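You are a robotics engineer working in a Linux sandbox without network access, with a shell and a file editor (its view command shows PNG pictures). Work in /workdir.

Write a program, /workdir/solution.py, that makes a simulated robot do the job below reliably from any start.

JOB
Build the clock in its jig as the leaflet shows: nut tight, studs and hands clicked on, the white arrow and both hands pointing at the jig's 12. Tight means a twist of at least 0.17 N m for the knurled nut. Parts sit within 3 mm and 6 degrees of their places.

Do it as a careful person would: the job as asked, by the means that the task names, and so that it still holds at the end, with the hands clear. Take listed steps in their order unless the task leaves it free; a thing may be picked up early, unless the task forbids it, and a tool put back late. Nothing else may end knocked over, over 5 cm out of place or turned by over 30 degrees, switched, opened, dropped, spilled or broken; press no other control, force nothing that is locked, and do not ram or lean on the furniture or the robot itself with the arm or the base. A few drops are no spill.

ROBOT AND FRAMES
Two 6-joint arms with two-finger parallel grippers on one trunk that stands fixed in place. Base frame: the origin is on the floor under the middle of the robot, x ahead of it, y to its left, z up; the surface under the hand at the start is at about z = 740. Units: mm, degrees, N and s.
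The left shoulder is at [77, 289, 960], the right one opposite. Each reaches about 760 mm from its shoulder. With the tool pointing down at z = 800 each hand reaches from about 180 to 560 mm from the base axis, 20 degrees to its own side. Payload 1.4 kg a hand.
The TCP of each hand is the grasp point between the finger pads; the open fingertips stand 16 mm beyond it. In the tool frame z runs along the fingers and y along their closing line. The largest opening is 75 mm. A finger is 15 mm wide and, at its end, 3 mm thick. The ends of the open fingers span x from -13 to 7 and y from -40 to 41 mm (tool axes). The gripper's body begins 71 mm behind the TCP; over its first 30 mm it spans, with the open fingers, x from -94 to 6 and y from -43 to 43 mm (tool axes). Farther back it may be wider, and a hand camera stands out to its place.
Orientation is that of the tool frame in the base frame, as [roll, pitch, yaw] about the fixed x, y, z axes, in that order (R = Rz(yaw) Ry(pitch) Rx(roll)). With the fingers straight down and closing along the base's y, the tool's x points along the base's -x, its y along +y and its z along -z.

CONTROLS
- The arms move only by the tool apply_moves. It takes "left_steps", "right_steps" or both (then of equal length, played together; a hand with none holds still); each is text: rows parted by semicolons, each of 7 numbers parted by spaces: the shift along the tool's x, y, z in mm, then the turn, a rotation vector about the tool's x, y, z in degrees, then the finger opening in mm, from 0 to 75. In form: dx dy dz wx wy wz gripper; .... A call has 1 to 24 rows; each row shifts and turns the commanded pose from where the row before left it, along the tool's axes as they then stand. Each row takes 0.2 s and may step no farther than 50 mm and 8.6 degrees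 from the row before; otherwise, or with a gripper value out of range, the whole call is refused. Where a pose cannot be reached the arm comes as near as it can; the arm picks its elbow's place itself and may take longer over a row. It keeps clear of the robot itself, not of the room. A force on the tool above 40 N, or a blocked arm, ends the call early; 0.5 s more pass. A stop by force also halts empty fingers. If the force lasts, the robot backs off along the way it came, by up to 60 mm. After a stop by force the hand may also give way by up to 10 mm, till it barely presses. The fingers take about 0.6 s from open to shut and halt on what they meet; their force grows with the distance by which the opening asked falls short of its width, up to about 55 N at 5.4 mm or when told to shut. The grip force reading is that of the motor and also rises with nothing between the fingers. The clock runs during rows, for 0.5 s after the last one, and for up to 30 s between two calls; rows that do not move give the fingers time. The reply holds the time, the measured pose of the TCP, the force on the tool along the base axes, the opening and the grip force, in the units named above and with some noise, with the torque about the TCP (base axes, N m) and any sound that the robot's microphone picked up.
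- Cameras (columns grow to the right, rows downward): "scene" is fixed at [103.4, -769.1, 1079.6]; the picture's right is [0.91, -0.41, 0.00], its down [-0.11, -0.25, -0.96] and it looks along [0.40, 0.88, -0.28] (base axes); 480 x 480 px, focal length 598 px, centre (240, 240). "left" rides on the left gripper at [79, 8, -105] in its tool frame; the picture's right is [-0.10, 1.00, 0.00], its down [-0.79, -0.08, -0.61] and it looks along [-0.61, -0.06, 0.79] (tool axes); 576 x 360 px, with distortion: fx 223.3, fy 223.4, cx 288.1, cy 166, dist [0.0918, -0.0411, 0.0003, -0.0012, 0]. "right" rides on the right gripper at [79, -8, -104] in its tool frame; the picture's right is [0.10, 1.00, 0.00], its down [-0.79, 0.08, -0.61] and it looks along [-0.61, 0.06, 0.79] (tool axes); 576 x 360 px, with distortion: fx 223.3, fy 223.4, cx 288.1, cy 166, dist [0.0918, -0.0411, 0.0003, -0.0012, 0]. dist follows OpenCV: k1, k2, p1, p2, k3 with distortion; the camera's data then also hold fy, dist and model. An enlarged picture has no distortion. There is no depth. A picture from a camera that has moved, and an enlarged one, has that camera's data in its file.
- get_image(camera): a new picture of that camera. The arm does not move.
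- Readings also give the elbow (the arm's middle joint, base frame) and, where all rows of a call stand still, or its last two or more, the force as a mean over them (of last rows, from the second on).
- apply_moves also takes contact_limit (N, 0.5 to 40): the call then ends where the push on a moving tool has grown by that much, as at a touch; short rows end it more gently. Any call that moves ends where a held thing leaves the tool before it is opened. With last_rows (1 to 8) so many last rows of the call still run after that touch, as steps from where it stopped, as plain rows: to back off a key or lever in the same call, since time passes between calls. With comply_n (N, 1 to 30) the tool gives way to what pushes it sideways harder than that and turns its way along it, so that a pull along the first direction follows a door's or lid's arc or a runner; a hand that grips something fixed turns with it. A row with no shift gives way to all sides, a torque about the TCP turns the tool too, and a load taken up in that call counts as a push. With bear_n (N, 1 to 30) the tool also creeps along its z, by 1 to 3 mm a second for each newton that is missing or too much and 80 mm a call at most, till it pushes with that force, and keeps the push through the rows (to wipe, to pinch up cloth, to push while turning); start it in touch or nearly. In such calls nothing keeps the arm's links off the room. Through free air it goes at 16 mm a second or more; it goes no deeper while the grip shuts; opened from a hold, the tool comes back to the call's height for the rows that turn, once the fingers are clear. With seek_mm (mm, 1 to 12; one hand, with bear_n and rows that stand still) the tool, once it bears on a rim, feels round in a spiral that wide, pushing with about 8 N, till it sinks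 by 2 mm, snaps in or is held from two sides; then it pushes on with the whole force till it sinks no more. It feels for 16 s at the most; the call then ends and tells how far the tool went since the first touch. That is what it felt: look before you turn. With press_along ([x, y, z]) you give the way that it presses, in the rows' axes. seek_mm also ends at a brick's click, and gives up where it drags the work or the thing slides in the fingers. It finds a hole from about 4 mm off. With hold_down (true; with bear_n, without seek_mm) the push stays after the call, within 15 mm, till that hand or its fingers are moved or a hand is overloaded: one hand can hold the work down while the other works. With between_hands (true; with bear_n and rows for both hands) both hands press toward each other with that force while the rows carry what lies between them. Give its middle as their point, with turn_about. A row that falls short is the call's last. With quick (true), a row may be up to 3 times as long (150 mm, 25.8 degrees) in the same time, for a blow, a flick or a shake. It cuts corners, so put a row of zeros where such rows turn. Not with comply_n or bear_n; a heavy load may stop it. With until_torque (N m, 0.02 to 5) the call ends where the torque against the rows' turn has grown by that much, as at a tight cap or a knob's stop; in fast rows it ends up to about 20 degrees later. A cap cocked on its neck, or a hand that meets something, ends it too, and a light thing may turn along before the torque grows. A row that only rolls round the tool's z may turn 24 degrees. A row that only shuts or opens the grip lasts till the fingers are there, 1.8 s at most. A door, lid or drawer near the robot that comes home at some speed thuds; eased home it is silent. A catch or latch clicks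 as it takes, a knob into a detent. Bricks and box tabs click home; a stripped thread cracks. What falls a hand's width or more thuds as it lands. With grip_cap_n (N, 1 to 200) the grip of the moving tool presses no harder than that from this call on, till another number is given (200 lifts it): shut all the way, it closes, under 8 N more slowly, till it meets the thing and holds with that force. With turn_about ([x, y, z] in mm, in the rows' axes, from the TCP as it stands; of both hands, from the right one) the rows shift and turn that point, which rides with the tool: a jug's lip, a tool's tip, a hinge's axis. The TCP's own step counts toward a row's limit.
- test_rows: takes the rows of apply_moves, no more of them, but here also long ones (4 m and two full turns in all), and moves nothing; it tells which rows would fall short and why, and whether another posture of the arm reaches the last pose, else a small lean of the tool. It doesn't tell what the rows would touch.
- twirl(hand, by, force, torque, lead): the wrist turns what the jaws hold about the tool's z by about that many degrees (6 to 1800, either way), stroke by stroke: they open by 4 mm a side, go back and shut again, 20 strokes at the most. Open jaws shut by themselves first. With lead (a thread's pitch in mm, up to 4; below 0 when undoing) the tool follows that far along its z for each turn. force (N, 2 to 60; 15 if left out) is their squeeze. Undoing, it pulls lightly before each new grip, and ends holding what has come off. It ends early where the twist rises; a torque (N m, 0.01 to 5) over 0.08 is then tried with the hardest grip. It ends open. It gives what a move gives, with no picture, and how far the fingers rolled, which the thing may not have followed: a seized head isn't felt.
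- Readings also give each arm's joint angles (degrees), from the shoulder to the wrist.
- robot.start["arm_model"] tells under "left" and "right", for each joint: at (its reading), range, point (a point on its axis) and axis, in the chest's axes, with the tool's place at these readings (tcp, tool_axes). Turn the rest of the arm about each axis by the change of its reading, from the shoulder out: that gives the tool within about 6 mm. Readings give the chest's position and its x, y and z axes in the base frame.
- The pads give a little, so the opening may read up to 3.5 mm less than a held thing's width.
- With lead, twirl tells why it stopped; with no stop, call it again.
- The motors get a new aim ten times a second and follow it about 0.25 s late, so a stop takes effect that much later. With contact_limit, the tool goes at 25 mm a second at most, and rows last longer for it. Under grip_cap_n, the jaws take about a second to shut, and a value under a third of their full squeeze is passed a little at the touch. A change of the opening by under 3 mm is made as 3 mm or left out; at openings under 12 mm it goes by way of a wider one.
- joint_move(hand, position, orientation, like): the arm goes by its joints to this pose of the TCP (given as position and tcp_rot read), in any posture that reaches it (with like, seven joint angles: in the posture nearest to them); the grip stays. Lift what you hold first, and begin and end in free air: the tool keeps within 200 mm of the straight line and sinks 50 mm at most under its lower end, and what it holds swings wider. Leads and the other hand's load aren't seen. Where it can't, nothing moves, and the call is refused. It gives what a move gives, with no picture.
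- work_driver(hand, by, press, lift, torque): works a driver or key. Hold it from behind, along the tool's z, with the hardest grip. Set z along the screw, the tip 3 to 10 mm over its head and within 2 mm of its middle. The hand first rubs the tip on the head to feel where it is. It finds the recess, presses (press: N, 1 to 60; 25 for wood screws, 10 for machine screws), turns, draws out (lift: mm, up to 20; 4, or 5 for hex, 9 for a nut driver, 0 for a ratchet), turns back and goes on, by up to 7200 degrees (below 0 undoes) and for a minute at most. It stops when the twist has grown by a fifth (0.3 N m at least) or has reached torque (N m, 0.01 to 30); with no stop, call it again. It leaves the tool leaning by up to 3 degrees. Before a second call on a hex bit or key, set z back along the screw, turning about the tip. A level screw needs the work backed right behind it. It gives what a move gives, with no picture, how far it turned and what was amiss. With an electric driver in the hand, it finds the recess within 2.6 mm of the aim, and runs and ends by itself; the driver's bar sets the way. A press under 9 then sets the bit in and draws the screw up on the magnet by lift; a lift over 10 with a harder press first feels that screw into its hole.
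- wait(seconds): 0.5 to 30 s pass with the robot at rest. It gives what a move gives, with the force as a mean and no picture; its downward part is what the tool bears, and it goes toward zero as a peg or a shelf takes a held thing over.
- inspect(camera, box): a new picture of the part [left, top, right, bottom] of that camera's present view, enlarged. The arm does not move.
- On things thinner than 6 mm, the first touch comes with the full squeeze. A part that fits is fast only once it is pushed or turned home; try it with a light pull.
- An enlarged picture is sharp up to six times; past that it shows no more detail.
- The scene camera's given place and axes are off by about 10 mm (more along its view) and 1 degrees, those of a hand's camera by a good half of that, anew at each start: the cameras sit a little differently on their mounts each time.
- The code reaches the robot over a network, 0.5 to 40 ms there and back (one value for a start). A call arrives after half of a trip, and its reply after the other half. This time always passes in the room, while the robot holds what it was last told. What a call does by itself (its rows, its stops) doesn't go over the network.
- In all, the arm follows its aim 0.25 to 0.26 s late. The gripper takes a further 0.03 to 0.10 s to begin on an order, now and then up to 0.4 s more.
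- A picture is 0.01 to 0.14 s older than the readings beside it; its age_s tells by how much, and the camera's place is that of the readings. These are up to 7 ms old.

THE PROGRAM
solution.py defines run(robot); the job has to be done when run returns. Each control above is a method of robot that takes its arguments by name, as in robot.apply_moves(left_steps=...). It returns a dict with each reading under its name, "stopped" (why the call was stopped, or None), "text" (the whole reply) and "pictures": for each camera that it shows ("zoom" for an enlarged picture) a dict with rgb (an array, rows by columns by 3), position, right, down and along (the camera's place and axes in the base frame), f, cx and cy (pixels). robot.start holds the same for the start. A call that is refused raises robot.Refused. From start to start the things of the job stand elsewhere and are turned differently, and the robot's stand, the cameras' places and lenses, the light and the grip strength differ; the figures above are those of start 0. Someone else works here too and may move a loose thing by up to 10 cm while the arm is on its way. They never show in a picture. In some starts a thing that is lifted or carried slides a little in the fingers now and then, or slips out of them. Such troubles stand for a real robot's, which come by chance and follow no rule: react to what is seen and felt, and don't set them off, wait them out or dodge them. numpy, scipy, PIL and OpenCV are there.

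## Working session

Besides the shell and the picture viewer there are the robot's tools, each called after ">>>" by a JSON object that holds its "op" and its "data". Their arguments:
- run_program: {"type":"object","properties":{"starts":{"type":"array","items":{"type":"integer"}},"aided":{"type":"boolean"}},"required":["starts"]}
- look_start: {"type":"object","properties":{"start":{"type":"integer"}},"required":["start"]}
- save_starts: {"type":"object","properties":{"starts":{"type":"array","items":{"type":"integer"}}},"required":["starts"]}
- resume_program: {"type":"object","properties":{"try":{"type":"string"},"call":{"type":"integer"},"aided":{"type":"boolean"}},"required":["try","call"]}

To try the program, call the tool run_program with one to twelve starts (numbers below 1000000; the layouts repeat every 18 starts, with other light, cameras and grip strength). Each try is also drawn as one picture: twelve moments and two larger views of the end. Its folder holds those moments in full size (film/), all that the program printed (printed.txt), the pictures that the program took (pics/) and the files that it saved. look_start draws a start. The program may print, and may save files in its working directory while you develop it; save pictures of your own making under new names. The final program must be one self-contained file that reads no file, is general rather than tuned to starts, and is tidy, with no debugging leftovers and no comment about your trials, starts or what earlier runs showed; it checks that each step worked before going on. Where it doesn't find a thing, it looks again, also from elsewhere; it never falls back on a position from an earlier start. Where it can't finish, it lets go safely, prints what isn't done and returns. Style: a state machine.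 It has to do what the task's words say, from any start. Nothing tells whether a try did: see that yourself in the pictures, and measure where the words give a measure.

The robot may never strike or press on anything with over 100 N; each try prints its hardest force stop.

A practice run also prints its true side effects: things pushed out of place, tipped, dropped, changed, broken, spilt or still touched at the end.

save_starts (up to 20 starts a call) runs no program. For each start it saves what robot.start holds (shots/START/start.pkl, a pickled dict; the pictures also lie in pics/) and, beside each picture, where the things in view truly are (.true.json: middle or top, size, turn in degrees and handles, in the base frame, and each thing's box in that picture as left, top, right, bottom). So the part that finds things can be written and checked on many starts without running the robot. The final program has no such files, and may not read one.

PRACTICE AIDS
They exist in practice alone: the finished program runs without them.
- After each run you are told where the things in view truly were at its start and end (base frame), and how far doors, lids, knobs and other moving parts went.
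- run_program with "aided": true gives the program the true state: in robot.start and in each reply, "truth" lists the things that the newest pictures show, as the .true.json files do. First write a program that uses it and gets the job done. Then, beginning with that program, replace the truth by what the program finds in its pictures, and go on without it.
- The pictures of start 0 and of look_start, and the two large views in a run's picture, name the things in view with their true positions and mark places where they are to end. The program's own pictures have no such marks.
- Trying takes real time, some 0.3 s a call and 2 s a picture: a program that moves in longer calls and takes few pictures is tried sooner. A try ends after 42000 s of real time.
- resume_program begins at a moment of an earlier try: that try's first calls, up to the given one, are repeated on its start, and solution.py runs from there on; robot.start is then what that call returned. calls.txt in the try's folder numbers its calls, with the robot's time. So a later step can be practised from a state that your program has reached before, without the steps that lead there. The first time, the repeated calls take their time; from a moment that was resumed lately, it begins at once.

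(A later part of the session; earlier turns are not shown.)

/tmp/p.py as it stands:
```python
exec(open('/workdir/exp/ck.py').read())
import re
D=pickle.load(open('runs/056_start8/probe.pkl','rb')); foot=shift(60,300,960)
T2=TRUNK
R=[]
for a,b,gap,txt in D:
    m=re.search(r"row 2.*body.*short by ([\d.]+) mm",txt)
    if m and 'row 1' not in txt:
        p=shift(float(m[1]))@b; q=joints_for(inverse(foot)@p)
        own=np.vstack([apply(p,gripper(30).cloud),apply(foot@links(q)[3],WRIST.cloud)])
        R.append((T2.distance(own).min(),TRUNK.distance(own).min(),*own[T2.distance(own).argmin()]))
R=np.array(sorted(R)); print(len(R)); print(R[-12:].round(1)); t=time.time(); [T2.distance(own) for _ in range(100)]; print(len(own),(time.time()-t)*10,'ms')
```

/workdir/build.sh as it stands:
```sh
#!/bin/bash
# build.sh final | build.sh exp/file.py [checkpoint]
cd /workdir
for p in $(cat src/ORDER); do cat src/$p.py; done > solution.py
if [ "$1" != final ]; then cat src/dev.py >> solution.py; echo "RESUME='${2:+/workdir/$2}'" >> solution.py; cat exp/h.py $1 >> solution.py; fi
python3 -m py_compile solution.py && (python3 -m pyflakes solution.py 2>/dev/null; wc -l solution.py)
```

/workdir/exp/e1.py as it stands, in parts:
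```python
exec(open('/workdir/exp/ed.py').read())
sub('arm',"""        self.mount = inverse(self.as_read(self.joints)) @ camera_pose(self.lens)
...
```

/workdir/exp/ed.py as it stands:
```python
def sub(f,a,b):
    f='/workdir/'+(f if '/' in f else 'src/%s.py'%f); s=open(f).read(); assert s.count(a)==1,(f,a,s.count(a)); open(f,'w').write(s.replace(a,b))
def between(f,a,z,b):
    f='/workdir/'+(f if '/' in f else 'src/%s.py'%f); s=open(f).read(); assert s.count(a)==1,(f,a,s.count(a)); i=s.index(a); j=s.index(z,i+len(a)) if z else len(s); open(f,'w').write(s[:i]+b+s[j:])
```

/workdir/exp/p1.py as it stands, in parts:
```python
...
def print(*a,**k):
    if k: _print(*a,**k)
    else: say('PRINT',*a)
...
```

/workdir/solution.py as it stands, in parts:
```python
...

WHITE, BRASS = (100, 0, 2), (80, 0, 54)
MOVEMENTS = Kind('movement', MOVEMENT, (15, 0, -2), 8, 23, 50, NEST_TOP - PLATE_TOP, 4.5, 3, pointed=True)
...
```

View /workdir/view/a.png

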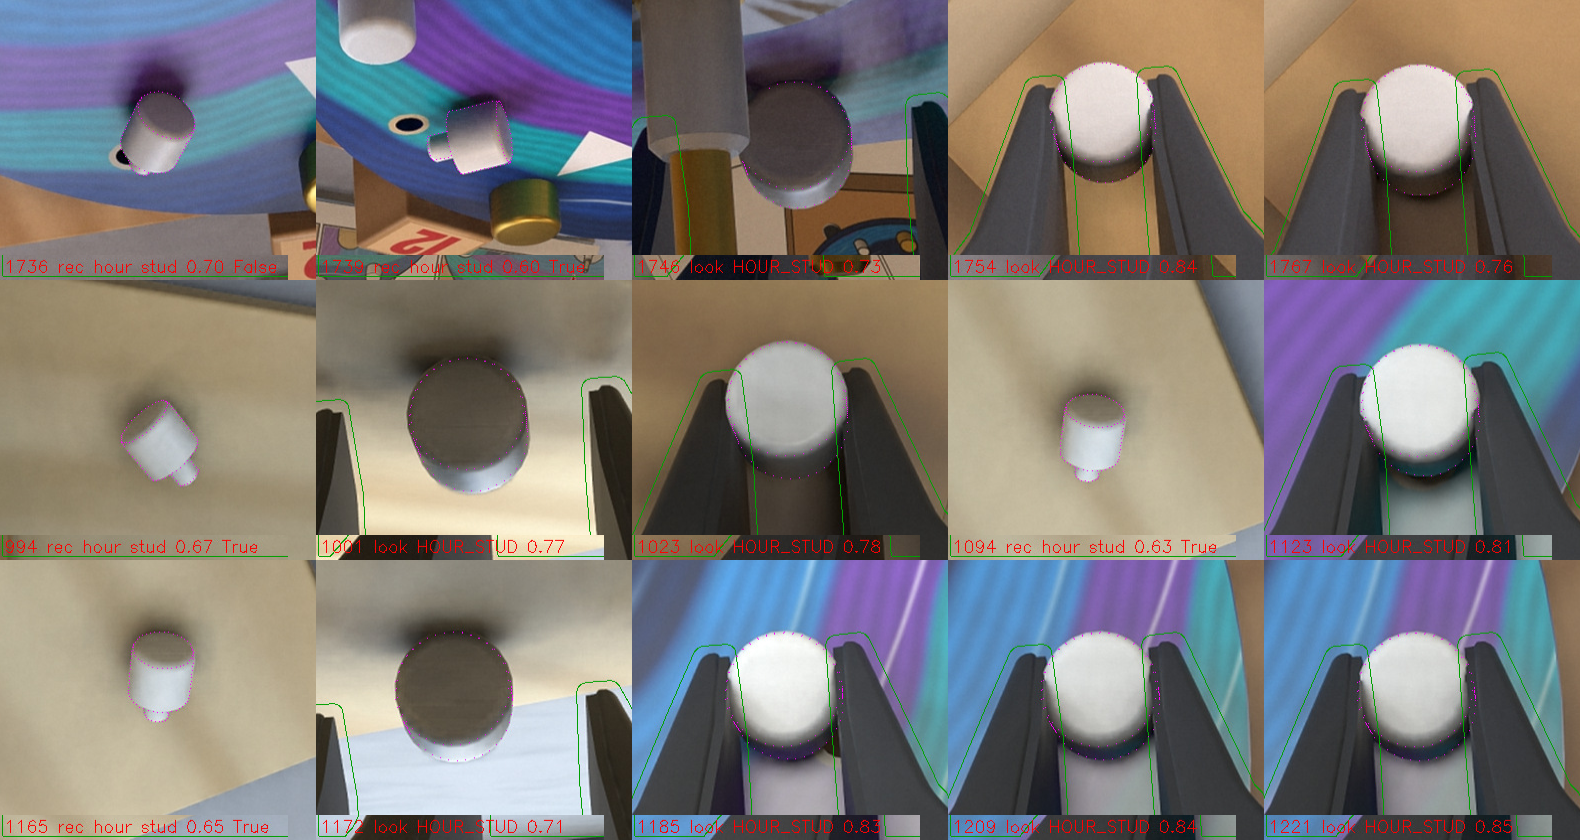

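```bash
cd /workdir && python3 - <<'E'
exec(open('/workdir/exp/ed.py').read())
sub('parts',"WHITE, BRASS = (100, 0, 2), (80, 0, 54)","WHITE, BRASS = (90, 0, 2), (80, 0, 54)")
E
./build.sh final && cp -r src old/src_080 && sed -n 1,40p solution.py
```

```text
2387 solution.py
"""Builds the poured clock in its jig with two soft arms and their hand cameras.

Lengths are in mm, angles in degrees, forces in N. A pose is a 4 x 4 matrix in the base frame.
"""
import collections
import dataclasses
import enum
import functools
import heapq
import itertools
import math

import cv2
import numpy as np
from scipy.spatial import ConvexHull
from scipy.spatial.transform import Rotation


class Trouble(Exception):
    """A step did not work; the state machine looks again and retries it."""


# ---------------------------------------------------------------- geometry

UP = np.array([0.0, 0.0, 1.0])
SAME = np.eye(4)


def shift(x=0.0, y=0.0, z=0.0):
    pose = SAME.copy()
    pose[:3, 3] = x, y, z
    return pose


def _turn(angle, i, j):
    pose = SAME.copy()
    pose[i, i] = pose[j, j] = math.cos(math.radians(angle))
    pose[j, i] = math.sin(math.radians(angle))
    pose[i, j] = -pose[j, i]
    return pose
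```

>>> {"op": "run_program", "data": {"starts": [102,103,104,105,106,107,108,109,110,111,112,113]}}

```text
start 102: the program ran to its end; ended at 2668 s after 1619 calls; force stops 0; side effects: none; picture: runs/080_start102/film.png
truly, at the start (base frame, mm): clock jig middle [522.0, 188.0, 764.0], turned -19.0 degrees; clock movement middle [623.0, -180.0, 772.0], turned 102.0 degrees; rubber gasket middle [403.0, -210.0, 759.0], turned -90.0 degrees; poured clock face middle [426.0, 534.0, 782.0], turned -63.0 degrees; brass washer middle [338.0, -210.0, 758.0], turned -90.0 degrees; knurled nut middle [504.0, -86.0, 754.0], turned 149.0 degrees; quarter stud middle [281.0, -12.0, 748.0], turned -104.0 degrees; hour stud middle [365.0, -66.0, 759.0], turned -90.0 degrees; hour stud middle [438.0, -116.0, 755.0], turned -65.0 degrees; quarter stud middle [262.0, -188.0, 748.0], turned -66.0 degrees; hour stud middle [407.0, 30.0, 746.0], turned 129.0 degrees; hour stud middle [321.0, -66.0, 759.0], turned -90.0 degrees; quarter stud middle [365.0, -110.0, 759.0], turned -90.0 degrees; hour stud middle [409.0, -154.0, 759.0], turned -90.0 degrees; hour stud middle [379.0, 8.0, 755.0], turned 14.0 degrees; quarter stud middle [409.0, -66.0, 759.0], turned -90.0 degrees
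truly, at the end (base frame, mm): clock jig middle [522.0, 189.0, 764.0], turned -19.0 degrees; clock movement middle [521.0, 187.0, 790.0], turned -19.0 degrees; rubber gasket middle [519.0, 179.0, 780.0], turned -20.0 degrees; poured clock face middle [519.0, 180.0, 785.0], turned -19.0 degrees; brass washer middle [519.0, 180.0, 789.0], turned -22.0 degrees; knurled nut middle [519.0, 180.0, 795.0], turned 146.0 degrees; quarter stud middle [493.0, 100.0, 790.0], turned -73.0 degrees; hour stud middle [456.0, 124.0, 790.0], turned -55.0 degrees; hour stud middle [602.0, 197.0, 790.0], turned 130.0 degrees; quarter stud middle [599.0, 153.0, 790.0], turned -134.0 degrees; hour stud middle [582.0, 236.0, 790.0], turned -93.0 degrees; hour stud middle [437.0, 163.0, 790.0], turned -56.0 degrees; quarter stud middle [546.0, 260.0, 790.0], turned -41.0 degrees; hour stud middle [575.0, 117.0, 790.0], turned -59.0 degrees; hour stud middle [503.0, 262.0, 790.0], turned 81.0 degrees; quarter stud middle [440.0, 207.0, 790.0], turned -110.0 degrees
The clock is built.

start 103: the program ran to its end; ended at 2540 s after 1557 calls; force stops 1, the hardest at 40 N; side effects: none; picture: runs/080_start103/film.png
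truly, at the start (base frame, mm): clock jig middle [419.0, 174.0, 764.0], turned 176.0 degrees; clock movement middle [411.0, -9.0, 773.0], turned -158.0 degrees; rubber gasket middle [303.0, -260.0, 759.0], turned -90.0 degrees; poured clock face middle [359.0, 504.0, 782.0], turned -75.0 degrees; brass washer middle [238.0, -260.0, 758.0], turned -90.0 degrees; knurled nut middle [426.0, -143.0, 754.0], turned 20.0 degrees; quarter stud middle [173.0, -74.0, 748.0], turned 154.0 degrees; hour stud middle [265.0, -116.0, 759.0], turned -90.0 degrees; hour stud middle [360.0, -162.0, 755.0], turned -13.0 degrees; quarter stud middle [167.0, -232.0, 748.0], turned 111.0 degrees; hour stud middle [315.0, -2.0, 746.0], turned -114.0 degrees; hour stud middle [221.0, -116.0, 759.0], turned -90.0 degrees; quarter stud middle [265.0, -160.0, 759.0], turned -90.0 degrees; hour stud middle [309.0, -204.0, 759.0], turned -90.0 degrees; hour stud middle [235.0, 65.0, 746.0], turned 4.0 degrees; quarter stud middle [333.0, -112.0, 757.0], turned 80.0 degrees
truly, at the end (base frame, mm): clock jig middle [419.0, 174.0, 764.0], turned 176.0 degrees; clock movement middle [418.0, 177.0, 790.0], turned 176.0 degrees; rubber gasket middle [419.0, 184.0, 780.0], turned -32.0 degrees; poured clock face middle [420.0, 185.0, 785.0], turned 179.0 degrees; brass washer middle [419.0, 185.0, 789.0], turned -32.0 degrees; knurled nut middle [419.0, 185.0, 795.0], turned 43.0 degrees; quarter stud middle [422.0, 269.0, 790.0], turned 163.0 degrees; hour stud middle [348.0, 229.0, 790.0], turned -40.0 degrees; hour stud middle [463.0, 257.0, 790.0], turned 49.0 degrees; quarter stud middle [418.0, 101.0, 790.0], turned -81.0 degrees; hour stud middle [460.0, 111.0, 790.0], turned 155.0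 degrees; hour stud middle [376.0, 113.0, 790.0], turned -41.0 degrees; quarter stud middle [336.0, 187.0, 790.0], turned -50.0 degrees; hour stud middle [346.0, 145.0, 790.0], turned -72.0 degrees; hour stud middle [379.0, 259.0, 790.0], turned 80.0 degrees; quarter stud middle [504.0, 183.0, 790.0], turned 78.0 degrees
Trying again: the movement has moved.
Trying again: something is in the way of the left hand.
Trying again: something is in the way of the right hand.
Trying again: the right arm was stopped: stopped in row 7 (right hand): the force on the tool passed its limit at 40 N (the readings are from after the stop); the commanded pose is now the measured one.
The clock is built.

start 104: the program ran to its end; ended at 2488 s after 1492 calls; force stops 0; side effects: none; picture: runs/080_start104/film.png
truly, at the start (base frame, mm): clock jig middle [517.0, 330.0, 764.0], turned 179.0 degrees; clock movement middle [645.0, 43.0, 777.0], turned -175.0 degrees; rubber gasket middle [450.0, -117.0, 759.0], turned -92.0 degrees; poured clock face middle [506.0, 617.0, 782.0], turned -70.0 degrees; brass washer middle [385.0, -114.0, 758.0], turned -92.0 degrees; knurled nut middle [582.0, -7.0, 754.0], turned -107.0 degrees; quarter stud middle [356.0, 127.0, 748.0], turned 5.0 degrees; hour stud middle [418.0, 29.0, 759.0], turned -92.0 degrees; hour stud middle [490.0, -33.0, 755.0], turned -39.0 degrees; quarter stud middle [311.0, -65.0, 748.0], turned 23.0 degrees; hour stud middle [486.0, 143.0, 746.0], turned -137.0 degrees; hour stud middle [313.0, 166.0, 746.0], turned -155.0 degrees; quarter stud middle [416.0, -15.0, 759.0], turned -92.0 degrees; hour stud middle [458.0, -61.0, 759.0], turned -92.0 degrees; hour stud middle [378.0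, 221.0, 746.0], turned 72.0 degrees; quarter stud middle [492.0, 21.0, 757.0], turned 53.0 degrees
truly, at the end (base frame, mm): clock jig middle [517.0, 330.0, 764.0], turned 179.0 degrees; clock movement middle [516.0, 333.0, 790.0], turned 179.0 degrees; rubber gasket middle [516.0, 341.0, 780.0], turned -71.0 degrees; poured clock face middle [516.0, 342.0, 785.0], turned -180.0 degrees; brass washer middle [516.0, 341.0, 789.0], turned -62.0 degrees; knurled nut middle [516.0, 341.0, 795.0], turned -78.0 degrees; quarter stud middle [432.0, 341.0, 790.0], turned 35.0 degrees; hour stud middle [474.0, 414.0, 790.0], turned -44.0 degrees; hour stud middle [589.0, 300.0, 790.0], turned 163.0 degrees; quarter stud middle [600.0, 342.0, 790.0], turned -14.0 degrees; hour stud middle [588.0, 384.0, 790.0], turned -179.0 degrees; hour stud middle [558.0, 269.0, 790.0], turned -88.0 degrees; quarter stud middle [516.0, 258.0, 790.0], turned -58.0 degrees; hour stud middle [443.0, 383.0, 790.0], turned -34.0 degrees; hour stud middle [443.0, 299.0, 790.0], turned -99.0 degrees; quarter stud middle [515.0, 426.0, 790.0], turned 100.0 degrees
Trying again: the movement has moved.
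Trying again: the nut has moved.
Trying again: the hour stud has moved.
The clock is built.

start 105: the program ran to its end; ended at 2309 s after 1490 calls; force stops 0; side effects: none; picture: runs/080_start105/film.png
truly, at the start (base frame, mm): clock jig middle [468.0, 290.0, 764.0], turned -90.0 degrees; clock movement middle [283.0, 325.0, 768.0], turned -142.0 degrees; rubber gasket middle [359.0, -106.0, 759.0], turned -92.0 degrees; poured clock face middle [441.0, 564.0, 782.0], turned -72.0 degrees; brass washer middle [294.0, -104.0, 758.0], turned -92.0 degrees; knurled nut middle [477.0, -19.0, 754.0], turned 39.0 degrees; quarter stud middle [259.0, 145.0, 748.0], turned -82.0 degrees; hour stud middle [326.0, 39.0, 759.0], turned -92.0 degrees; hour stud middle [422.0, -12.0, 755.0], turned 71.0 degrees; quarter stud middle [279.0, -47.0, 759.0], turned -92.0 degrees; hour stud middle [366.0, 122.0, 746.0], turned 9.0 degrees; hour stud middle [244.0, 26.0, 746.0], turned -171.0 degrees; quarter stud middle [324.0, -5.0, 759.0], turned -92.0 degrees; hour stud middle [392.0, -46.0, 755.0], turned 110.0 degrees; hour stud middle [287.0, 216.0, 746.0], turned 29.0 degrees; quarter stud middle [370.0, 37.0, 759.0], turned -92.0 degrees
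truly, at the end (base frame, mm): clock jig middle [468.0, 290.0, 764.0], turned -90.0 degrees; clock movement middle [465.0, 291.0, 790.0], turned -90.0 degrees; rubber gasket middle [457.0, 290.0, 780.0], turned -52.0 degrees; poured clock face middle [457.0, 292.0, 785.0], turned -87.0 degrees; brass washer middle [458.0, 291.0, 789.0], turned 86.0 degrees; knurled nut middle [457.0, 291.0, 795.0], turned 60.0 degrees; quarter stud middle [541.0, 295.0, 790.0], turned -8.0 degrees; hour stud middle [383.0, 330.0, 790.0], turned -46.0 degrees; hour stud middle [412.0, 362.0, 790.0], turned 83.0 degrees; quarter stud middle [461.0, 208.0, 790.0], turned -43.0 degrees; hour stud middle [387.0, 246.0, 790.0], turned 167.0 degrees; hour stud middle [503.0, 221.0, 790.0], turned -9.0 degrees; quarter stud middle [373.0, 288.0, 790.0], turned -49.0 degrees; hour stud middle [419.0, 217.0, 790.0], turned -86.0 degrees; hour stud middle [496.0, 366.0, 790.0], turned 4.0 degrees; quarter stud middle [454.0, 376.0, 790.0], turned -39.0 degrees
Trying again: the hour stud has moved.
The clock is built.

start 106: the program ran to its end; ended at 2391 s after 1556 calls; force stops 0; side effects: none; picture: runs/080_start106/film.png
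truly, at the start (base frame, mm): clock jig middle [471.0, 57.0, 764.0], turned 180.0 degrees; clock movement middle [358.0, -423.0, 768.0], turned -74.0 degrees; rubber gasket middle [403.0, -310.0, 759.0], turned -90.0 degrees; poured clock face middle [456.0, 415.0, 782.0], turned -55.0 degrees; brass washer middle [338.0, -310.0, 758.0], turned -90.0 degrees; knurled nut middle [573.0, -209.0, 754.0], turned 103.0 degrees; quarter stud middle [306.0, -41.0, 748.0], turned -27.0 degrees; hour stud middle [365.0, -166.0, 759.0], turned -90.0 degrees; hour stud middle [409.0, -210.0, 759.0], turned -90.0 degrees; quarter stud middle [264.0, -233.0, 748.0], turned -67.0 degrees; hour stud middle [434.0, -91.0, 755.0], turned 141.0 degrees; hour stud middle [278.0, -122.0, 746.0], turned 166.0 degrees; quarter stud middle [365.0, -210.0, 759.0], turned -90.0 degrees; hour stud middle [409.0, -254.0, 759.0], turned -90.0 degrees; hour stud middle [316.0, 116.0, 746.0], turned -145.0 degrees; quarter stud middle [409.0, -166.0, 759.0], turned -90.0 degrees
truly, at the end (base frame, mm): clock jig middle [471.0, 57.0, 764.0], turned -180.0 degrees; clock movement middle [470.0, 58.0, 790.0], turned -180.0 degrees; rubber gasket middle [471.0, 67.0, 780.0], turned -72.0 degrees; poured clock face middle [471.0, 66.0, 785.0], turned -178.0 degrees; brass washer middle [470.0, 67.0, 789.0], turned -62.0 degrees; knurled nut middle [470.0, 66.0, 795.0], turned 127.0 degrees; quarter stud middle [468.0, 150.0, 790.0], turned 6.0 degrees; hour stud middle [432.0, -8.0, 790.0], turned -78.0 degrees; hour stud middle [400.0, 21.0, 790.0], turned -57.0 degrees; quarter stud middle [387.0, 63.0, 790.0], turned -89.0 degrees; hour stud middle [542.0, 111.0, 790.0], turned 133.0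 degrees; hour stud middle [510.0, 141.0, 790.0], turned 27.0 degrees; quarter stud middle [475.0, -18.0, 790.0], turned -66.0 degrees; hour stud middle [516.0, -5.0, 790.0], turned -57.0 degrees; hour stud middle [546.0, 27.0, 790.0], turned 123.0 degrees; quarter stud middle [555.0, 70.0, 790.0], turned -59.0 degrees
Trying again: the washer has moved.
The clock is built.

start 107: the program ran to its end; ended at 2761 s after 1696 calls; force stops 0; side effects: none; picture: runs/080_start107/film.png
truly, at the start (base frame, mm): clock jig middle [568.0, 190.0, 764.0], turned -90.0 degrees; clock movement middle [378.0, 159.0, 768.0], turned 141.0 degrees; rubber gasket middle [453.0, -210.0, 759.0], turned -90.0 degrees; poured clock face middle [524.0, 526.0, 782.0], turned -44.0 degrees; brass washer middle [388.0, -210.0, 758.0], turned -90.0 degrees; knurled nut middle [633.0, -100.0, 754.0], turned 20.0 degrees; quarter stud middle [310.0, -45.0, 748.0], turned 167.0 degrees; hour stud middle [415.0, -66.0, 759.0], turned -90.0 degrees; hour stud middle [459.0, -110.0, 759.0], turned -90.0 degrees; quarter stud middle [330.0, -159.0, 748.0], turned 97.0 degrees; hour stud middle [480.0, 50.0, 746.0], turned -120.0 degrees; hour stud middle [371.0, -66.0, 759.0], turned -90.0 degrees; quarter stud middle [415.0, -110.0, 759.0], turned -90.0 degrees; hour stud middle [485.0, -155.0, 757.0], turned -90.0 degrees; hour stud middle [436.0, 51.0, 746.0], turned 96.0 degrees; quarter stud middle [495.0, -70.0, 757.0], turned 4.0 degrees
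truly, at the end (base frame, mm): clock jig middle [568.0, 190.0, 764.0], turned -90.0 degrees; clock movement middle [565.0, 190.0, 790.0], turned -90.0 degrees; rubber gasket middle [557.0, 190.0, 780.0], turned -23.0 degrees; poured clock face middle [558.0, 190.0, 785.0], turned -91.0 degrees; brass washer middle [558.0, 190.0, 789.0], turned 127.0 degrees; knurled nut middle [557.0, 190.0, 795.0], turned 54.0 degrees; quarter stud middle [557.0, 106.0, 790.0], turned -163.0 degrees; hour stud middle [485.0, 149.0, 790.0], turned -133.0 degrees; hour stud middle [601.0, 262.0, 790.0], turned -48.0 degrees; quarter stud middle [642.0, 189.0, 790.0], turned 58.0 degrees; hour stud middle [599.0, 117.0, 790.0], turned 150.0 degrees; hour stud middle [517.0, 263.0, 790.0], turned -41.0 degrees; quarter stud middle [559.0, 274.0, 790.0], turned -48.0 degrees; hour stud middle [630.0, 147.0, 790.0], turned 107.0 degrees; hour stud middle [631.0, 231.0, 790.0], turned -73.0 degrees; quarter stud middle [474.0, 191.0, 790.0], turned 32.0 degrees
Trying again: the left arm was stopped: stopped in row 5 (left hand): the held thing left the tool; the commanded pose is now the measured one.
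The clock is built.

start 108: the program ran to its end; ended at 2698 s after 1588 calls; force stops 0; side effects: none; picture: runs/080_start108/film.png
truly, at the start (base frame, mm): clock jig middle [518.0, 140.0, 764.0], turned -90.0 degrees; clock movement middle [444.0, -337.0, 772.0], turned 74.0 degrees; rubber gasket middle [413.0, -263.0, 759.0], turned -90.0 degrees; poured clock face middle [497.0, 480.0, 782.0], turned -72.0 degrees; brass washer middle [348.0, -262.0, 758.0], turned -90.0 degrees; knurled nut middle [593.0, -168.0, 754.0], turned 44.0 degrees; quarter stud middle [289.0, -68.0, 748.0], turned 93.0 degrees; hour stud middle [377.0, -119.0, 759.0], turned -90.0 degrees; hour stud middle [420.0, -163.0, 759.0], turned -90.0 degrees; quarter stud middle [273.0, -215.0, 748.0], turned -90.0 degrees; hour stud middle [405.0, 12.0, 746.0], turned -23.0 degrees; hour stud middle [281.0, -110.0, 746.0], turned -115.0 degrees; quarter stud middle [376.0, -163.0, 759.0], turned -90.0 degrees; hour stud middle [457.0, -185.0, 755.0], turned -107.0 degrees; hour stud middle [398.0, -35.0, 748.0], turned 133.0 degrees; quarter stud middle [453.0, -126.0, 757.0], turned -123.0 degrees
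truly, at the end (base frame, mm): clock jig middle [518.0, 140.0, 764.0], turned -90.0 degrees; clock movement middle [515.0, 141.0, 790.0], turned -90.0 degrees; rubber gasket middle [508.0, 141.0, 780.0], turned -28.0 degrees; poured clock face middle [507.0, 141.0, 785.0], turned -88.0 degrees; brass washer middle [506.0, 141.0, 789.0], turned -58.0 degrees; knurled nut middle [507.0, 141.0, 795.0], turned 92.0 degrees; quarter stud middle [423.0, 138.0, 790.0], turned -78.0 degrees; hour stud middle [433.0, 181.0, 790.0], turned -58.0 degrees; hour stud middle [468.0, 67.0, 790.0], turned -68.0 degrees; quarter stud middle [504.0, 225.0, 790.0], turned -164.0 degrees; hour stud middle [579.0, 186.0, 790.0], turned 76.0 degrees; hour stud middle [463.0, 213.0, 790.0], turned -144.0 degrees; quarter stud middle [591.0, 144.0, 790.0], turned -44.0 degrees; hour stud middle [552.0, 70.0, 790.0], turned 104.0 degrees; hour stud middle [582.0, 102.0, 790.0], turned -131.0 degrees; quarter stud middle [510.0, 57.0, 790.0], turned -101.0 degrees
The clock is built.

start 109: the program ran to its end; ended at 1939 s after 1204 calls; force stops 0; side effects: none; picture: runs/080_start109/film.png
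truly, at the start (base frame, mm): clock jig middle [468.0, 240.0, 764.0], turned -90.0 degrees; clock movement middle [483.0, -5.0, 777.0], turned 82.0 degrees; rubber gasket middle [339.0, -152.0, 759.0], turned -93.0 degrees; poured clock face middle [382.0, 567.0, 782.0], turned -63.0 degrees; brass washer middle [274.0, -149.0, 758.0], turned -93.0 degrees; knurled nut middle [494.0, -60.0, 754.0], turned -93.0 degrees; quarter stud middle [225.0, 30.0, 748.0], turned -152.0 degrees; hour stud middle [308.0, -7.0, 759.0], turned -93.0 degrees; hour stud middle [376.0, -73.0, 755.0], turned -114.0 degrees; quarter stud middle [260.0, -93.0, 759.0], turned -93.0 degrees; hour stud middle [406.0, 101.0, 746.0], turned 48.0 degrees; hour stud middle [264.0, -5.0, 759.0], turned -93.0 degrees; quarter stud middle [306.0, -51.0, 759.0], turned -93.0 degrees; hour stud middle [348.0, -97.0, 759.0], turned -93.0 degrees; hour stud middle [265.0, 214.0, 746.0], turned -177.0 degrees; quarter stud middle [386.0, -26.0, 757.0], turned -42.0 degrees
truly, at the end (base frame, mm): clock jig middle [468.0, 240.0, 764.0], turned -90.0 degrees; clock movement middle [465.0, 240.0, 790.0], turned -90.0 degrees; rubber gasket middle [457.0, 240.0, 780.0], turned -62.0 degrees; poured clock face middle [457.0, 241.0, 785.0], turned -90.0 degrees; brass washer middle [457.0, 241.0, 789.0], turned 68.0 degrees; knurled nut middle [457.0, 240.0, 795.0], turned -71.0 degrees; quarter stud middle [457.0, 157.0, 790.0], turned -74.0 degrees; hour stud middle [500.0, 313.0, 790.0], turned -43.0 degrees; hour stud middle [385.0, 284.0, 790.0], turned -31.0 degrees; quarter stud middle [541.0, 240.0, 790.0], turned -26.0 degrees; hour stud middle [531.0, 282.0, 790.0], turned 136.0 degrees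; hour stud middle [384.0, 200.0, 790.0], turned -41.0 degrees; quarter stud middle [373.0, 242.0, 790.0], turned -44.0 degrees; hour stud middle [530.0, 198.0, 790.0], turned -45.0 degrees; hour stud middle [415.0, 169.0, 790.0], turned -118.0 degrees; quarter stud middle [458.0, 325.0, 790.0], turned 5.0 degrees
Trying again: the hour stud has moved.
The clock is built.

start 110: the program ran to its end; ended at 2828 s after 1623 calls; force stops 1, the hardest at 40 N; side effects: none; picture: runs/080_start110/film.png
truly, at the start (base frame, mm): clock jig middle [618.0, 190.0, 764.0], turned -90.0 degrees; clock movement middle [643.0, -68.0, 777.0], turned 95.0 degrees; rubber gasket middle [501.0, -222.0, 759.0], turned -89.0 degrees; poured clock face middle [565.0, 448.0, 782.0], turned -63.0 degrees; brass washer middle [436.0, -224.0, 758.0], turned -89.0 degrees; knurled nut middle [618.0, -127.0, 754.0], turned -92.0 degrees; quarter stud middle [384.0, 54.0, 748.0], turned 173.0 degrees; hour stud middle [460.0, -79.0, 759.0], turned -89.0 degrees; hour stud middle [541.0, -120.0, 755.0], turned -26.0 degrees; quarter stud middle [376.0, -180.0, 748.0], turned 94.0 degrees; hour stud middle [577.0, 53.0, 746.0], turned 90.0 degrees; hour stud middle [378.0, -85.0, 746.0], turned 168.0 degrees; quarter stud middle [461.0, -123.0, 759.0], turned -89.0 degrees; hour stud middle [506.0, -166.0, 759.0], turned -89.0 degrees; hour stud middle [532.0, 40.0, 746.0], turned 98.0 degrees; quarter stud middle [504.0, -78.0, 759.0], turned -89.0 degrees
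truly, at the end (base frame, mm): clock jig middle [618.0, 190.0, 764.0], turned -90.0 degrees; clock movement middle [615.0, 191.0, 790.0], turned -90.0 degrees; rubber gasket middle [608.0, 191.0, 780.0], turned -38.0 degrees; poured clock face middle [607.0, 191.0, 785.0], turned -91.0 degrees; brass washer middle [607.0, 191.0, 789.0], turned -144.0 degrees; knurled nut middle [607.0, 191.0, 795.0], turned -82.0 degrees; quarter stud middle [523.0, 192.0, 790.0], turned -159.0 degrees; hour stud middle [564.0, 119.0, 790.0], turned -63.0 degrees; hour stud middle [649.0, 264.0, 790.0], turned -121.0 degrees; quarter stud middle [691.0, 191.0, 790.0], turned -128.0 degrees; hour stud middle [679.0, 149.0, 790.0], turned -161.0 degrees; hour stud middle [565.0, 264.0, 790.0], turned 72.0 degrees; quarter stud middle [607.0, 275.0, 790.0], turned -42.0 degrees; hour stud middle [534.0, 150.0, 790.0], turned -55.0 degrees; hour stud middle [680.0, 233.0, 790.0], turned 118.0 degrees; quarter stud middle [606.0, 107.0, 790.0], turned -69.0 degrees
Trying again: the nut has moved.
Trying again: the right arm was stopped: stopped in row 6 (right hand): the force on the tool passed its limit at 40 N (the readings are from after the stop); the commanded pose is now the measured one.
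The clock is built.

start 111: the program ran to its end; ended at 3448 s after 2199 calls; force stops 0; side effects: none; picture: runs/080_start111/film.png
truly, at the start (base frame, mm): clock jig middle [502.0, 118.0, 764.0], turned 83.0 degrees; clock movement middle [532.0, -77.0, 775.0], turned -104.0 degrees; rubber gasket middle [403.0, -310.0, 759.0], turned -90.0 degrees; poured clock face middle [452.0, 440.0, 782.0], turned -78.0 degrees; brass washer middle [338.0, -310.0, 758.0], turned -90.0 degrees; knurled nut middle [558.0, -238.0, 754.0], turned 44.0 degrees; quarter stud middle [267.0, -135.0, 748.0], turned 123.0 degrees; hour stud middle [365.0, -166.0, 759.0], turned -90.0 degrees; hour stud middle [462.0, -220.0, 755.0], turned 136.0 degrees; quarter stud middle [263.0, -262.0, 748.0], turned 178.0 degrees; hour stud middle [399.0, -19.0, 746.0], turned -95.0 degrees; hour stud middle [321.0, -166.0, 759.0], turned -90.0 degrees; quarter stud middle [365.0, -210.0, 759.0], turned -90.0 degrees; hour stud middle [438.0, -264.0, 755.0], turned 23.0 degrees; hour stud middle [330.0, 42.0, 746.0], turned -173.0 degrees; quarter stud middle [435.0, -161.0, 757.0], turned -175.0 degrees
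truly, at the end (base frame, mm): clock jig middle [502.0, 118.0, 764.0], turned 82.0 degrees; clock movement middle [504.0, 119.0, 790.0], turned 82.0 degrees; rubber gasket middle [512.0, 118.0, 780.0], turned -31.0 degrees; poured clock face middle [511.0, 118.0, 785.0], turned 82.0 degrees; brass washer middle [511.0, 118.0, 789.0], turned -5.0 degrees; knurled nut middle [512.0, 118.0, 795.0], turned 64.0 degrees; quarter stud middle [595.0, 106.0, 790.0], turned 172.0 degrees; hour stud middle [460.0, 51.0, 790.0], turned -67.0 degrees; hour stud middle [589.0, 149.0, 790.0], turned -92.0 degrees; quarter stud middle [523.0, 201.0, 790.0], turned -121.0 degrees; hour stud middle [543.0, 40.0, 790.0], turned 127.0 degrees; hour stud middle [445.0, 169.0, 790.0], turned -51.0 degrees; quarter stud middle [428.0, 129.0, 790.0], turned -61.0 degrees; hour stud middle [578.0, 66.0, 790.0], turned -170.0 degrees; hour stud middle [480.0, 195.0, 790.0], turned 75.0 degrees; quarter stud middle [500.0, 34.0, 790.0], turned -153.0 degrees
HOUR_STUDS: no grasp brings the hour stud to its place.
The clock is built.

start 112: the program ran to its end; ended at 2631 s after 1614 calls; force stops 0; side effects: none; picture: runs/080_start112/film.png
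truly, at the start (base frame, mm): clock jig middle [416.0, 202.0, 764.0], turned 103.0 degrees; clock movement middle [423.0, -307.0, 768.0], turned 62.0 degrees; rubber gasket middle [353.0, -210.0, 759.0], turned -90.0 degrees; poured clock face middle [411.0, 512.0, 782.0], turned -64.0 degrees; brass washer middle [288.0, -210.0, 758.0], turned -90.0 degrees; knurled nut middle [471.0, -123.0, 754.0], turned 25.0 degrees; quarter stud middle [260.0, 39.0, 748.0], turned 84.0 degrees; hour stud middle [315.0, -66.0, 759.0], turned -90.0 degrees; hour stud middle [401.0, -136.0, 755.0], turned 83.0 degrees; quarter stud middle [271.0, -154.0, 759.0], turned -90.0 degrees; hour stud middle [361.0, 41.0, 746.0], turned -86.0 degrees; hour stud middle [224.0, -24.0, 746.0], turned 43.0 degrees; quarter stud middle [315.0, -110.0, 759.0], turned -90.0 degrees; hour stud middle [359.0, -154.0, 759.0], turned -90.0 degrees; hour stud middle [314.0, 10.0, 755.0], turned 50.0 degrees; quarter stud middle [390.0, -82.0, 757.0], turned 50.0 degrees
truly, at the end (base frame, mm): clock jig middle [416.0, 202.0, 764.0], turned 103.0 degrees; clock movement middle [417.0, 203.0, 790.0], turned 103.0 degrees; rubber gasket middle [425.0, 204.0, 780.0], turned -69.0 degrees; poured clock face middle [426.0, 204.0, 785.0], turned 105.0 degrees; brass washer middle [426.0, 204.0, 789.0], turned -54.0 degrees; knurled nut middle [425.0, 205.0, 795.0], turned 46.0 degrees; quarter stud middle [447.0, 123.0, 790.0], turned 128.0 degrees; hour stud middle [485.0, 144.0, 790.0], turned -59.0 degrees; hour stud middle [404.0, 123.0, 790.0], turned 116.0 degrees; quarter stud middle [345.0, 183.0, 790.0], turned -46.0 degrees; hour stud middle [367.0, 264.0, 790.0], turned 155.0 degrees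; hour stud middle [366.0, 145.0, 790.0], turned 56.0 degrees; quarter stud middle [405.0, 286.0, 790.0], turned -35.0 degrees; hour stud middle [345.0, 227.0, 790.0], turned -48.0 degrees; hour stud middle [486.0, 263.0, 790.0], turned 65.0 degrees; quarter stud middle [507.0, 225.0, 790.0], turned 84.0 degrees
Trying again: the right arm was stopped: stopped in row 10 (right hand): the held thing left the tool; the commanded pose is now the measured one.
The clock is built.

start 113: the program ran to its end; ended at 3085 s after 1750 calls; force stops 0; side effects: none; picture: runs/080_start113/film.png
truly, at the start (base frame, mm): clock jig middle [618.0, 190.0, 764.0], turned -90.0 degrees; clock movement middle [541.0, -349.0, 768.0], turned 165.0 degrees; rubber gasket middle [503.0, -210.0, 759.0], turned -90.0 degrees; poured clock face middle [544.0, 514.0, 782.0], turned -55.0 degrees; brass washer middle [438.0, -210.0, 758.0], turned -90.0 degrees; knurled nut middle [621.0, -121.0, 754.0], turned -31.0 degrees; quarter stud middle [370.0, -28.0, 748.0], turned -65.0 degrees; hour stud middle [465.0, -66.0, 759.0], turned -90.0 degrees; hour stud middle [544.0, -122.0, 755.0], turned -175.0 degrees; quarter stud middle [378.0, -169.0, 748.0], turned 176.0 degrees; hour stud middle [446.0, 108.0, 746.0], turned -171.0 degrees; hour stud middle [362.0, -67.0, 746.0], turned -92.0 degrees; quarter stud middle [465.0, -110.0, 759.0], turned -90.0 degrees; hour stud middle [509.0, -154.0, 759.0], turned -90.0 degrees; hour stud middle [482.0, 52.0, 746.0], turned -68.0 degrees; quarter stud middle [509.0, -66.0, 759.0], turned -90.0 degrees
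truly, at the end (base frame, mm): clock jig middle [618.0, 190.0, 764.0], turned -90.0 degrees; clock movement middle [615.0, 191.0, 790.0], turned -90.0 degrees; rubber gasket middle [608.0, 191.0, 780.0], turned -44.0 degrees; poured clock face middle [608.0, 191.0, 785.0], turned -90.0 degrees; brass washer middle [607.0, 191.0, 789.0], turned -6.0 degrees; knurled nut middle [607.0, 191.0, 795.0], turned 9.0 degrees; quarter stud middle [692.0, 190.0, 790.0], turned 61.0 degrees; hour stud middle [680.0, 148.0, 790.0], turned -105.0 degrees; quarter stud middle [607.0, 107.0, 790.0], turned -154.0 degrees; hour stud middle [681.0, 232.0, 790.0], turned 139.0 degrees; hour stud middle [535.0, 149.0, 790.0], turned 131.0 degrees; quarter stud middle [608.0, 275.0, 790.0], turned -48.0 degrees; quarter stud middle [524.0, 191.0, 790.0], turned -61.0 degrees; hour stud middle [649.0, 118.0, 790.0], turned -107.0 degrees; hour stud middle [650.0, 263.0, 790.0], turned -57.0 degrees; hour hand middle [629.0, 191.0, 805.0], turned -90.0 degrees
The clock is built.
```

```bash
cd /workdir && ls runs | grep 080 && ls runs/080_start102 && ls runs/080_start102/film && wc -l solution.py && ls runs/080_start102/pics | tail -5
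```

```text
080_start102
080_start103
080_start104
080_start105
080_start106
080_start107
080_start108
080_start109
080_start110
080_start111
080_start112
080_start113
calls.txt
film
film.png
pics
printed.txt
solution.py
00_0s.png
01_50s.png
02_140s.png
03_218s.png
04_420s.png
05_648s.png
06_886s.png
07_1101s.png
08_1508s.png
09_1866s.png
10_2416s.png
11_2668s.png
2387 solution.py
991_zoom.png
993_zoom.json
993_zoom.png
994_zoom.json
994_zoom.png
```

View /workdir/runs/080_start103/film.png

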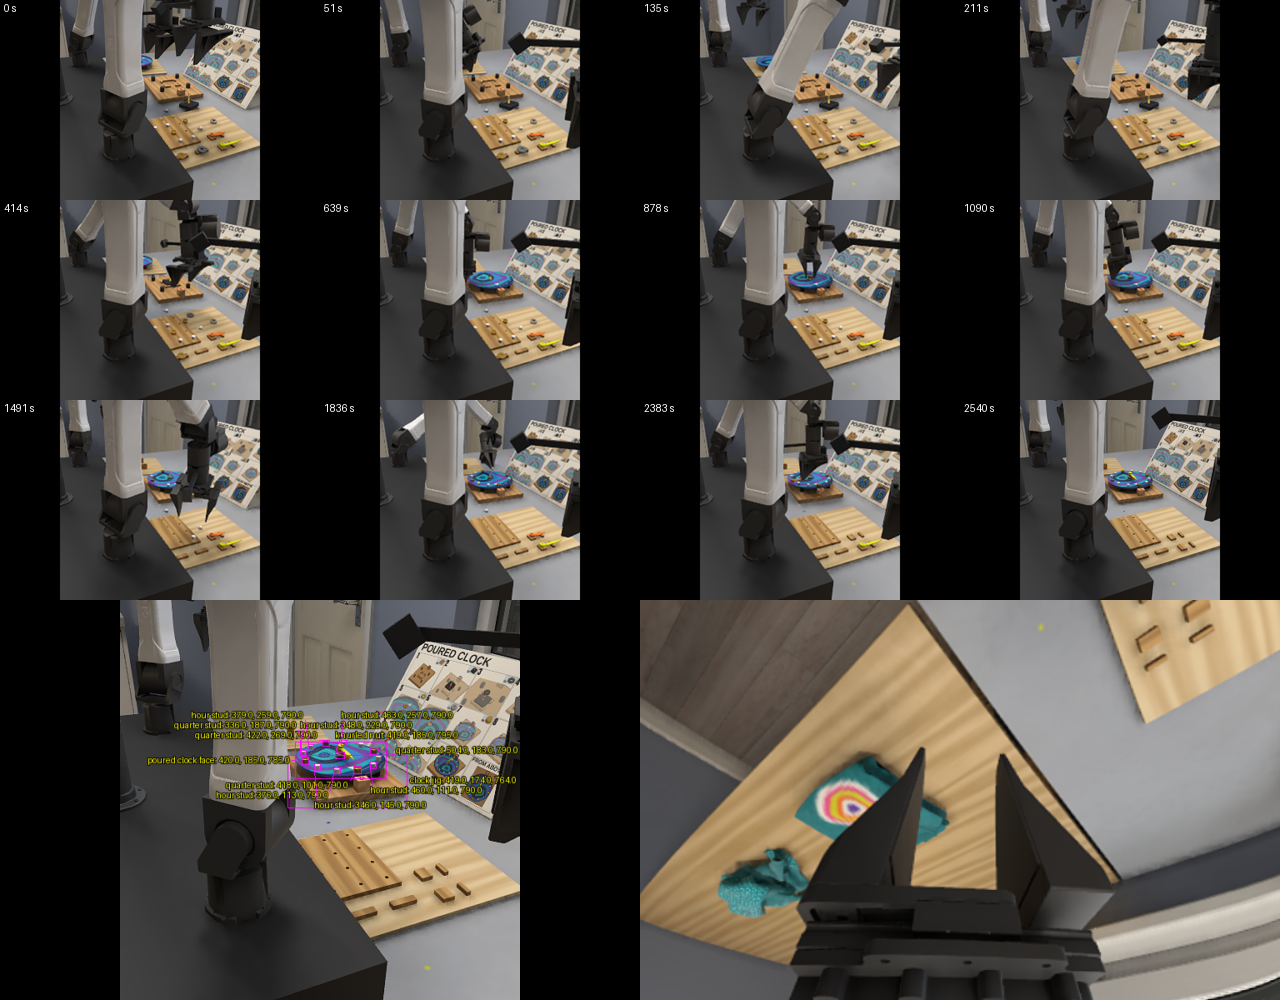

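```bash
cd /workdir && for k in 102 103 104 105 106 107 108 109 110 111 112 113; do echo "== $k"; cat runs/080_start$k/printed.txt; ls runs/080_start$k/pics | sort -n | tail -4 | tr '\n' ' '; echo; done; python3 -c "
from PIL import Image
print(Image.open('runs/080_start103/film.png').size)"
```

```text
== 102
The clock is built.
1684_zoom.json 1684_zoom.png 1685_zoom.json 1685_zoom.png 
== 103
Trying again: the movement has moved.
Trying again: something is in the way of the left hand.
Trying again: something is in the way of the right hand.
Trying again: the right arm was stopped: stopped in row 7 (right hand): the force on the tool passed its limit at 40 N (the readings are from after the stop); the commanded pose is now the measured one.
The clock is built.
1622_zoom.json 1622_zoom.png 1623_zoom.json 1623_zoom.png 
== 104
Trying again: the movement has moved.
Trying again: the nut has moved.
Trying again: the hour stud has moved.
The clock is built.
1556_zoom.json 1556_zoom.png 1557_zoom.json 1557_zoom.png 
== 105
Trying again: the hour stud has moved.
The clock is built.
1553_zoom.json 1553_zoom.png 1554_zoom.json 1554_zoom.png 
== 106
Trying again: the washer has moved.
The clock is built.
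1619_zoom.json 1619_zoom.png 1620_zoom.json 1620_zoom.png 
== 107
Trying again: the left arm was stopped: stopped in row 5 (left hand): the held thing left the tool; the commanded pose is now the measured one.
The clock is built.
1763_zoom.json 1763_zoom.png 1764_zoom.json 1764_zoom.png 
== 108
The clock is built.
1653_zoom.json 1653_zoom.png 1654_zoom.json 1654_zoom.png 
== 109
Trying again: the hour stud has moved.
The clock is built.
1263_zoom.json 1263_zoom.png 1264_zoom.json 1264_zoom.png 
== 110
Trying again: the nut has moved.
Trying again: the right arm was stopped: stopped in row 6 (right hand): the force on the tool passed its limit at 40 N (the readings are from after the stop); the commanded pose is now the measured one.
The clock is built.
1689_zoom.json 1689_zoom.png 1690_zoom.json 1690_zoom.png 
== 111
HOUR_STUDS: no grasp brings the hour stud to its place.
The clock is built.
2269_zoom.json 2269_zoom.png 2270_zoom.json 2270_zoom.png 
== 112
Trying again: the right arm was stopped: stopped in row 10 (right hand): the held thing left the tool; the commanded pose is now the measured one.
The clock is built.
1680_zoom.json 1680_zoom.png 1681_zoom.json 1681_zoom.png 
== 113
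The clock is built.
1818_zoom.json 1818_zoom.png 1819_zoom.json 1819_zoom.png 
(1280, 1000)
```

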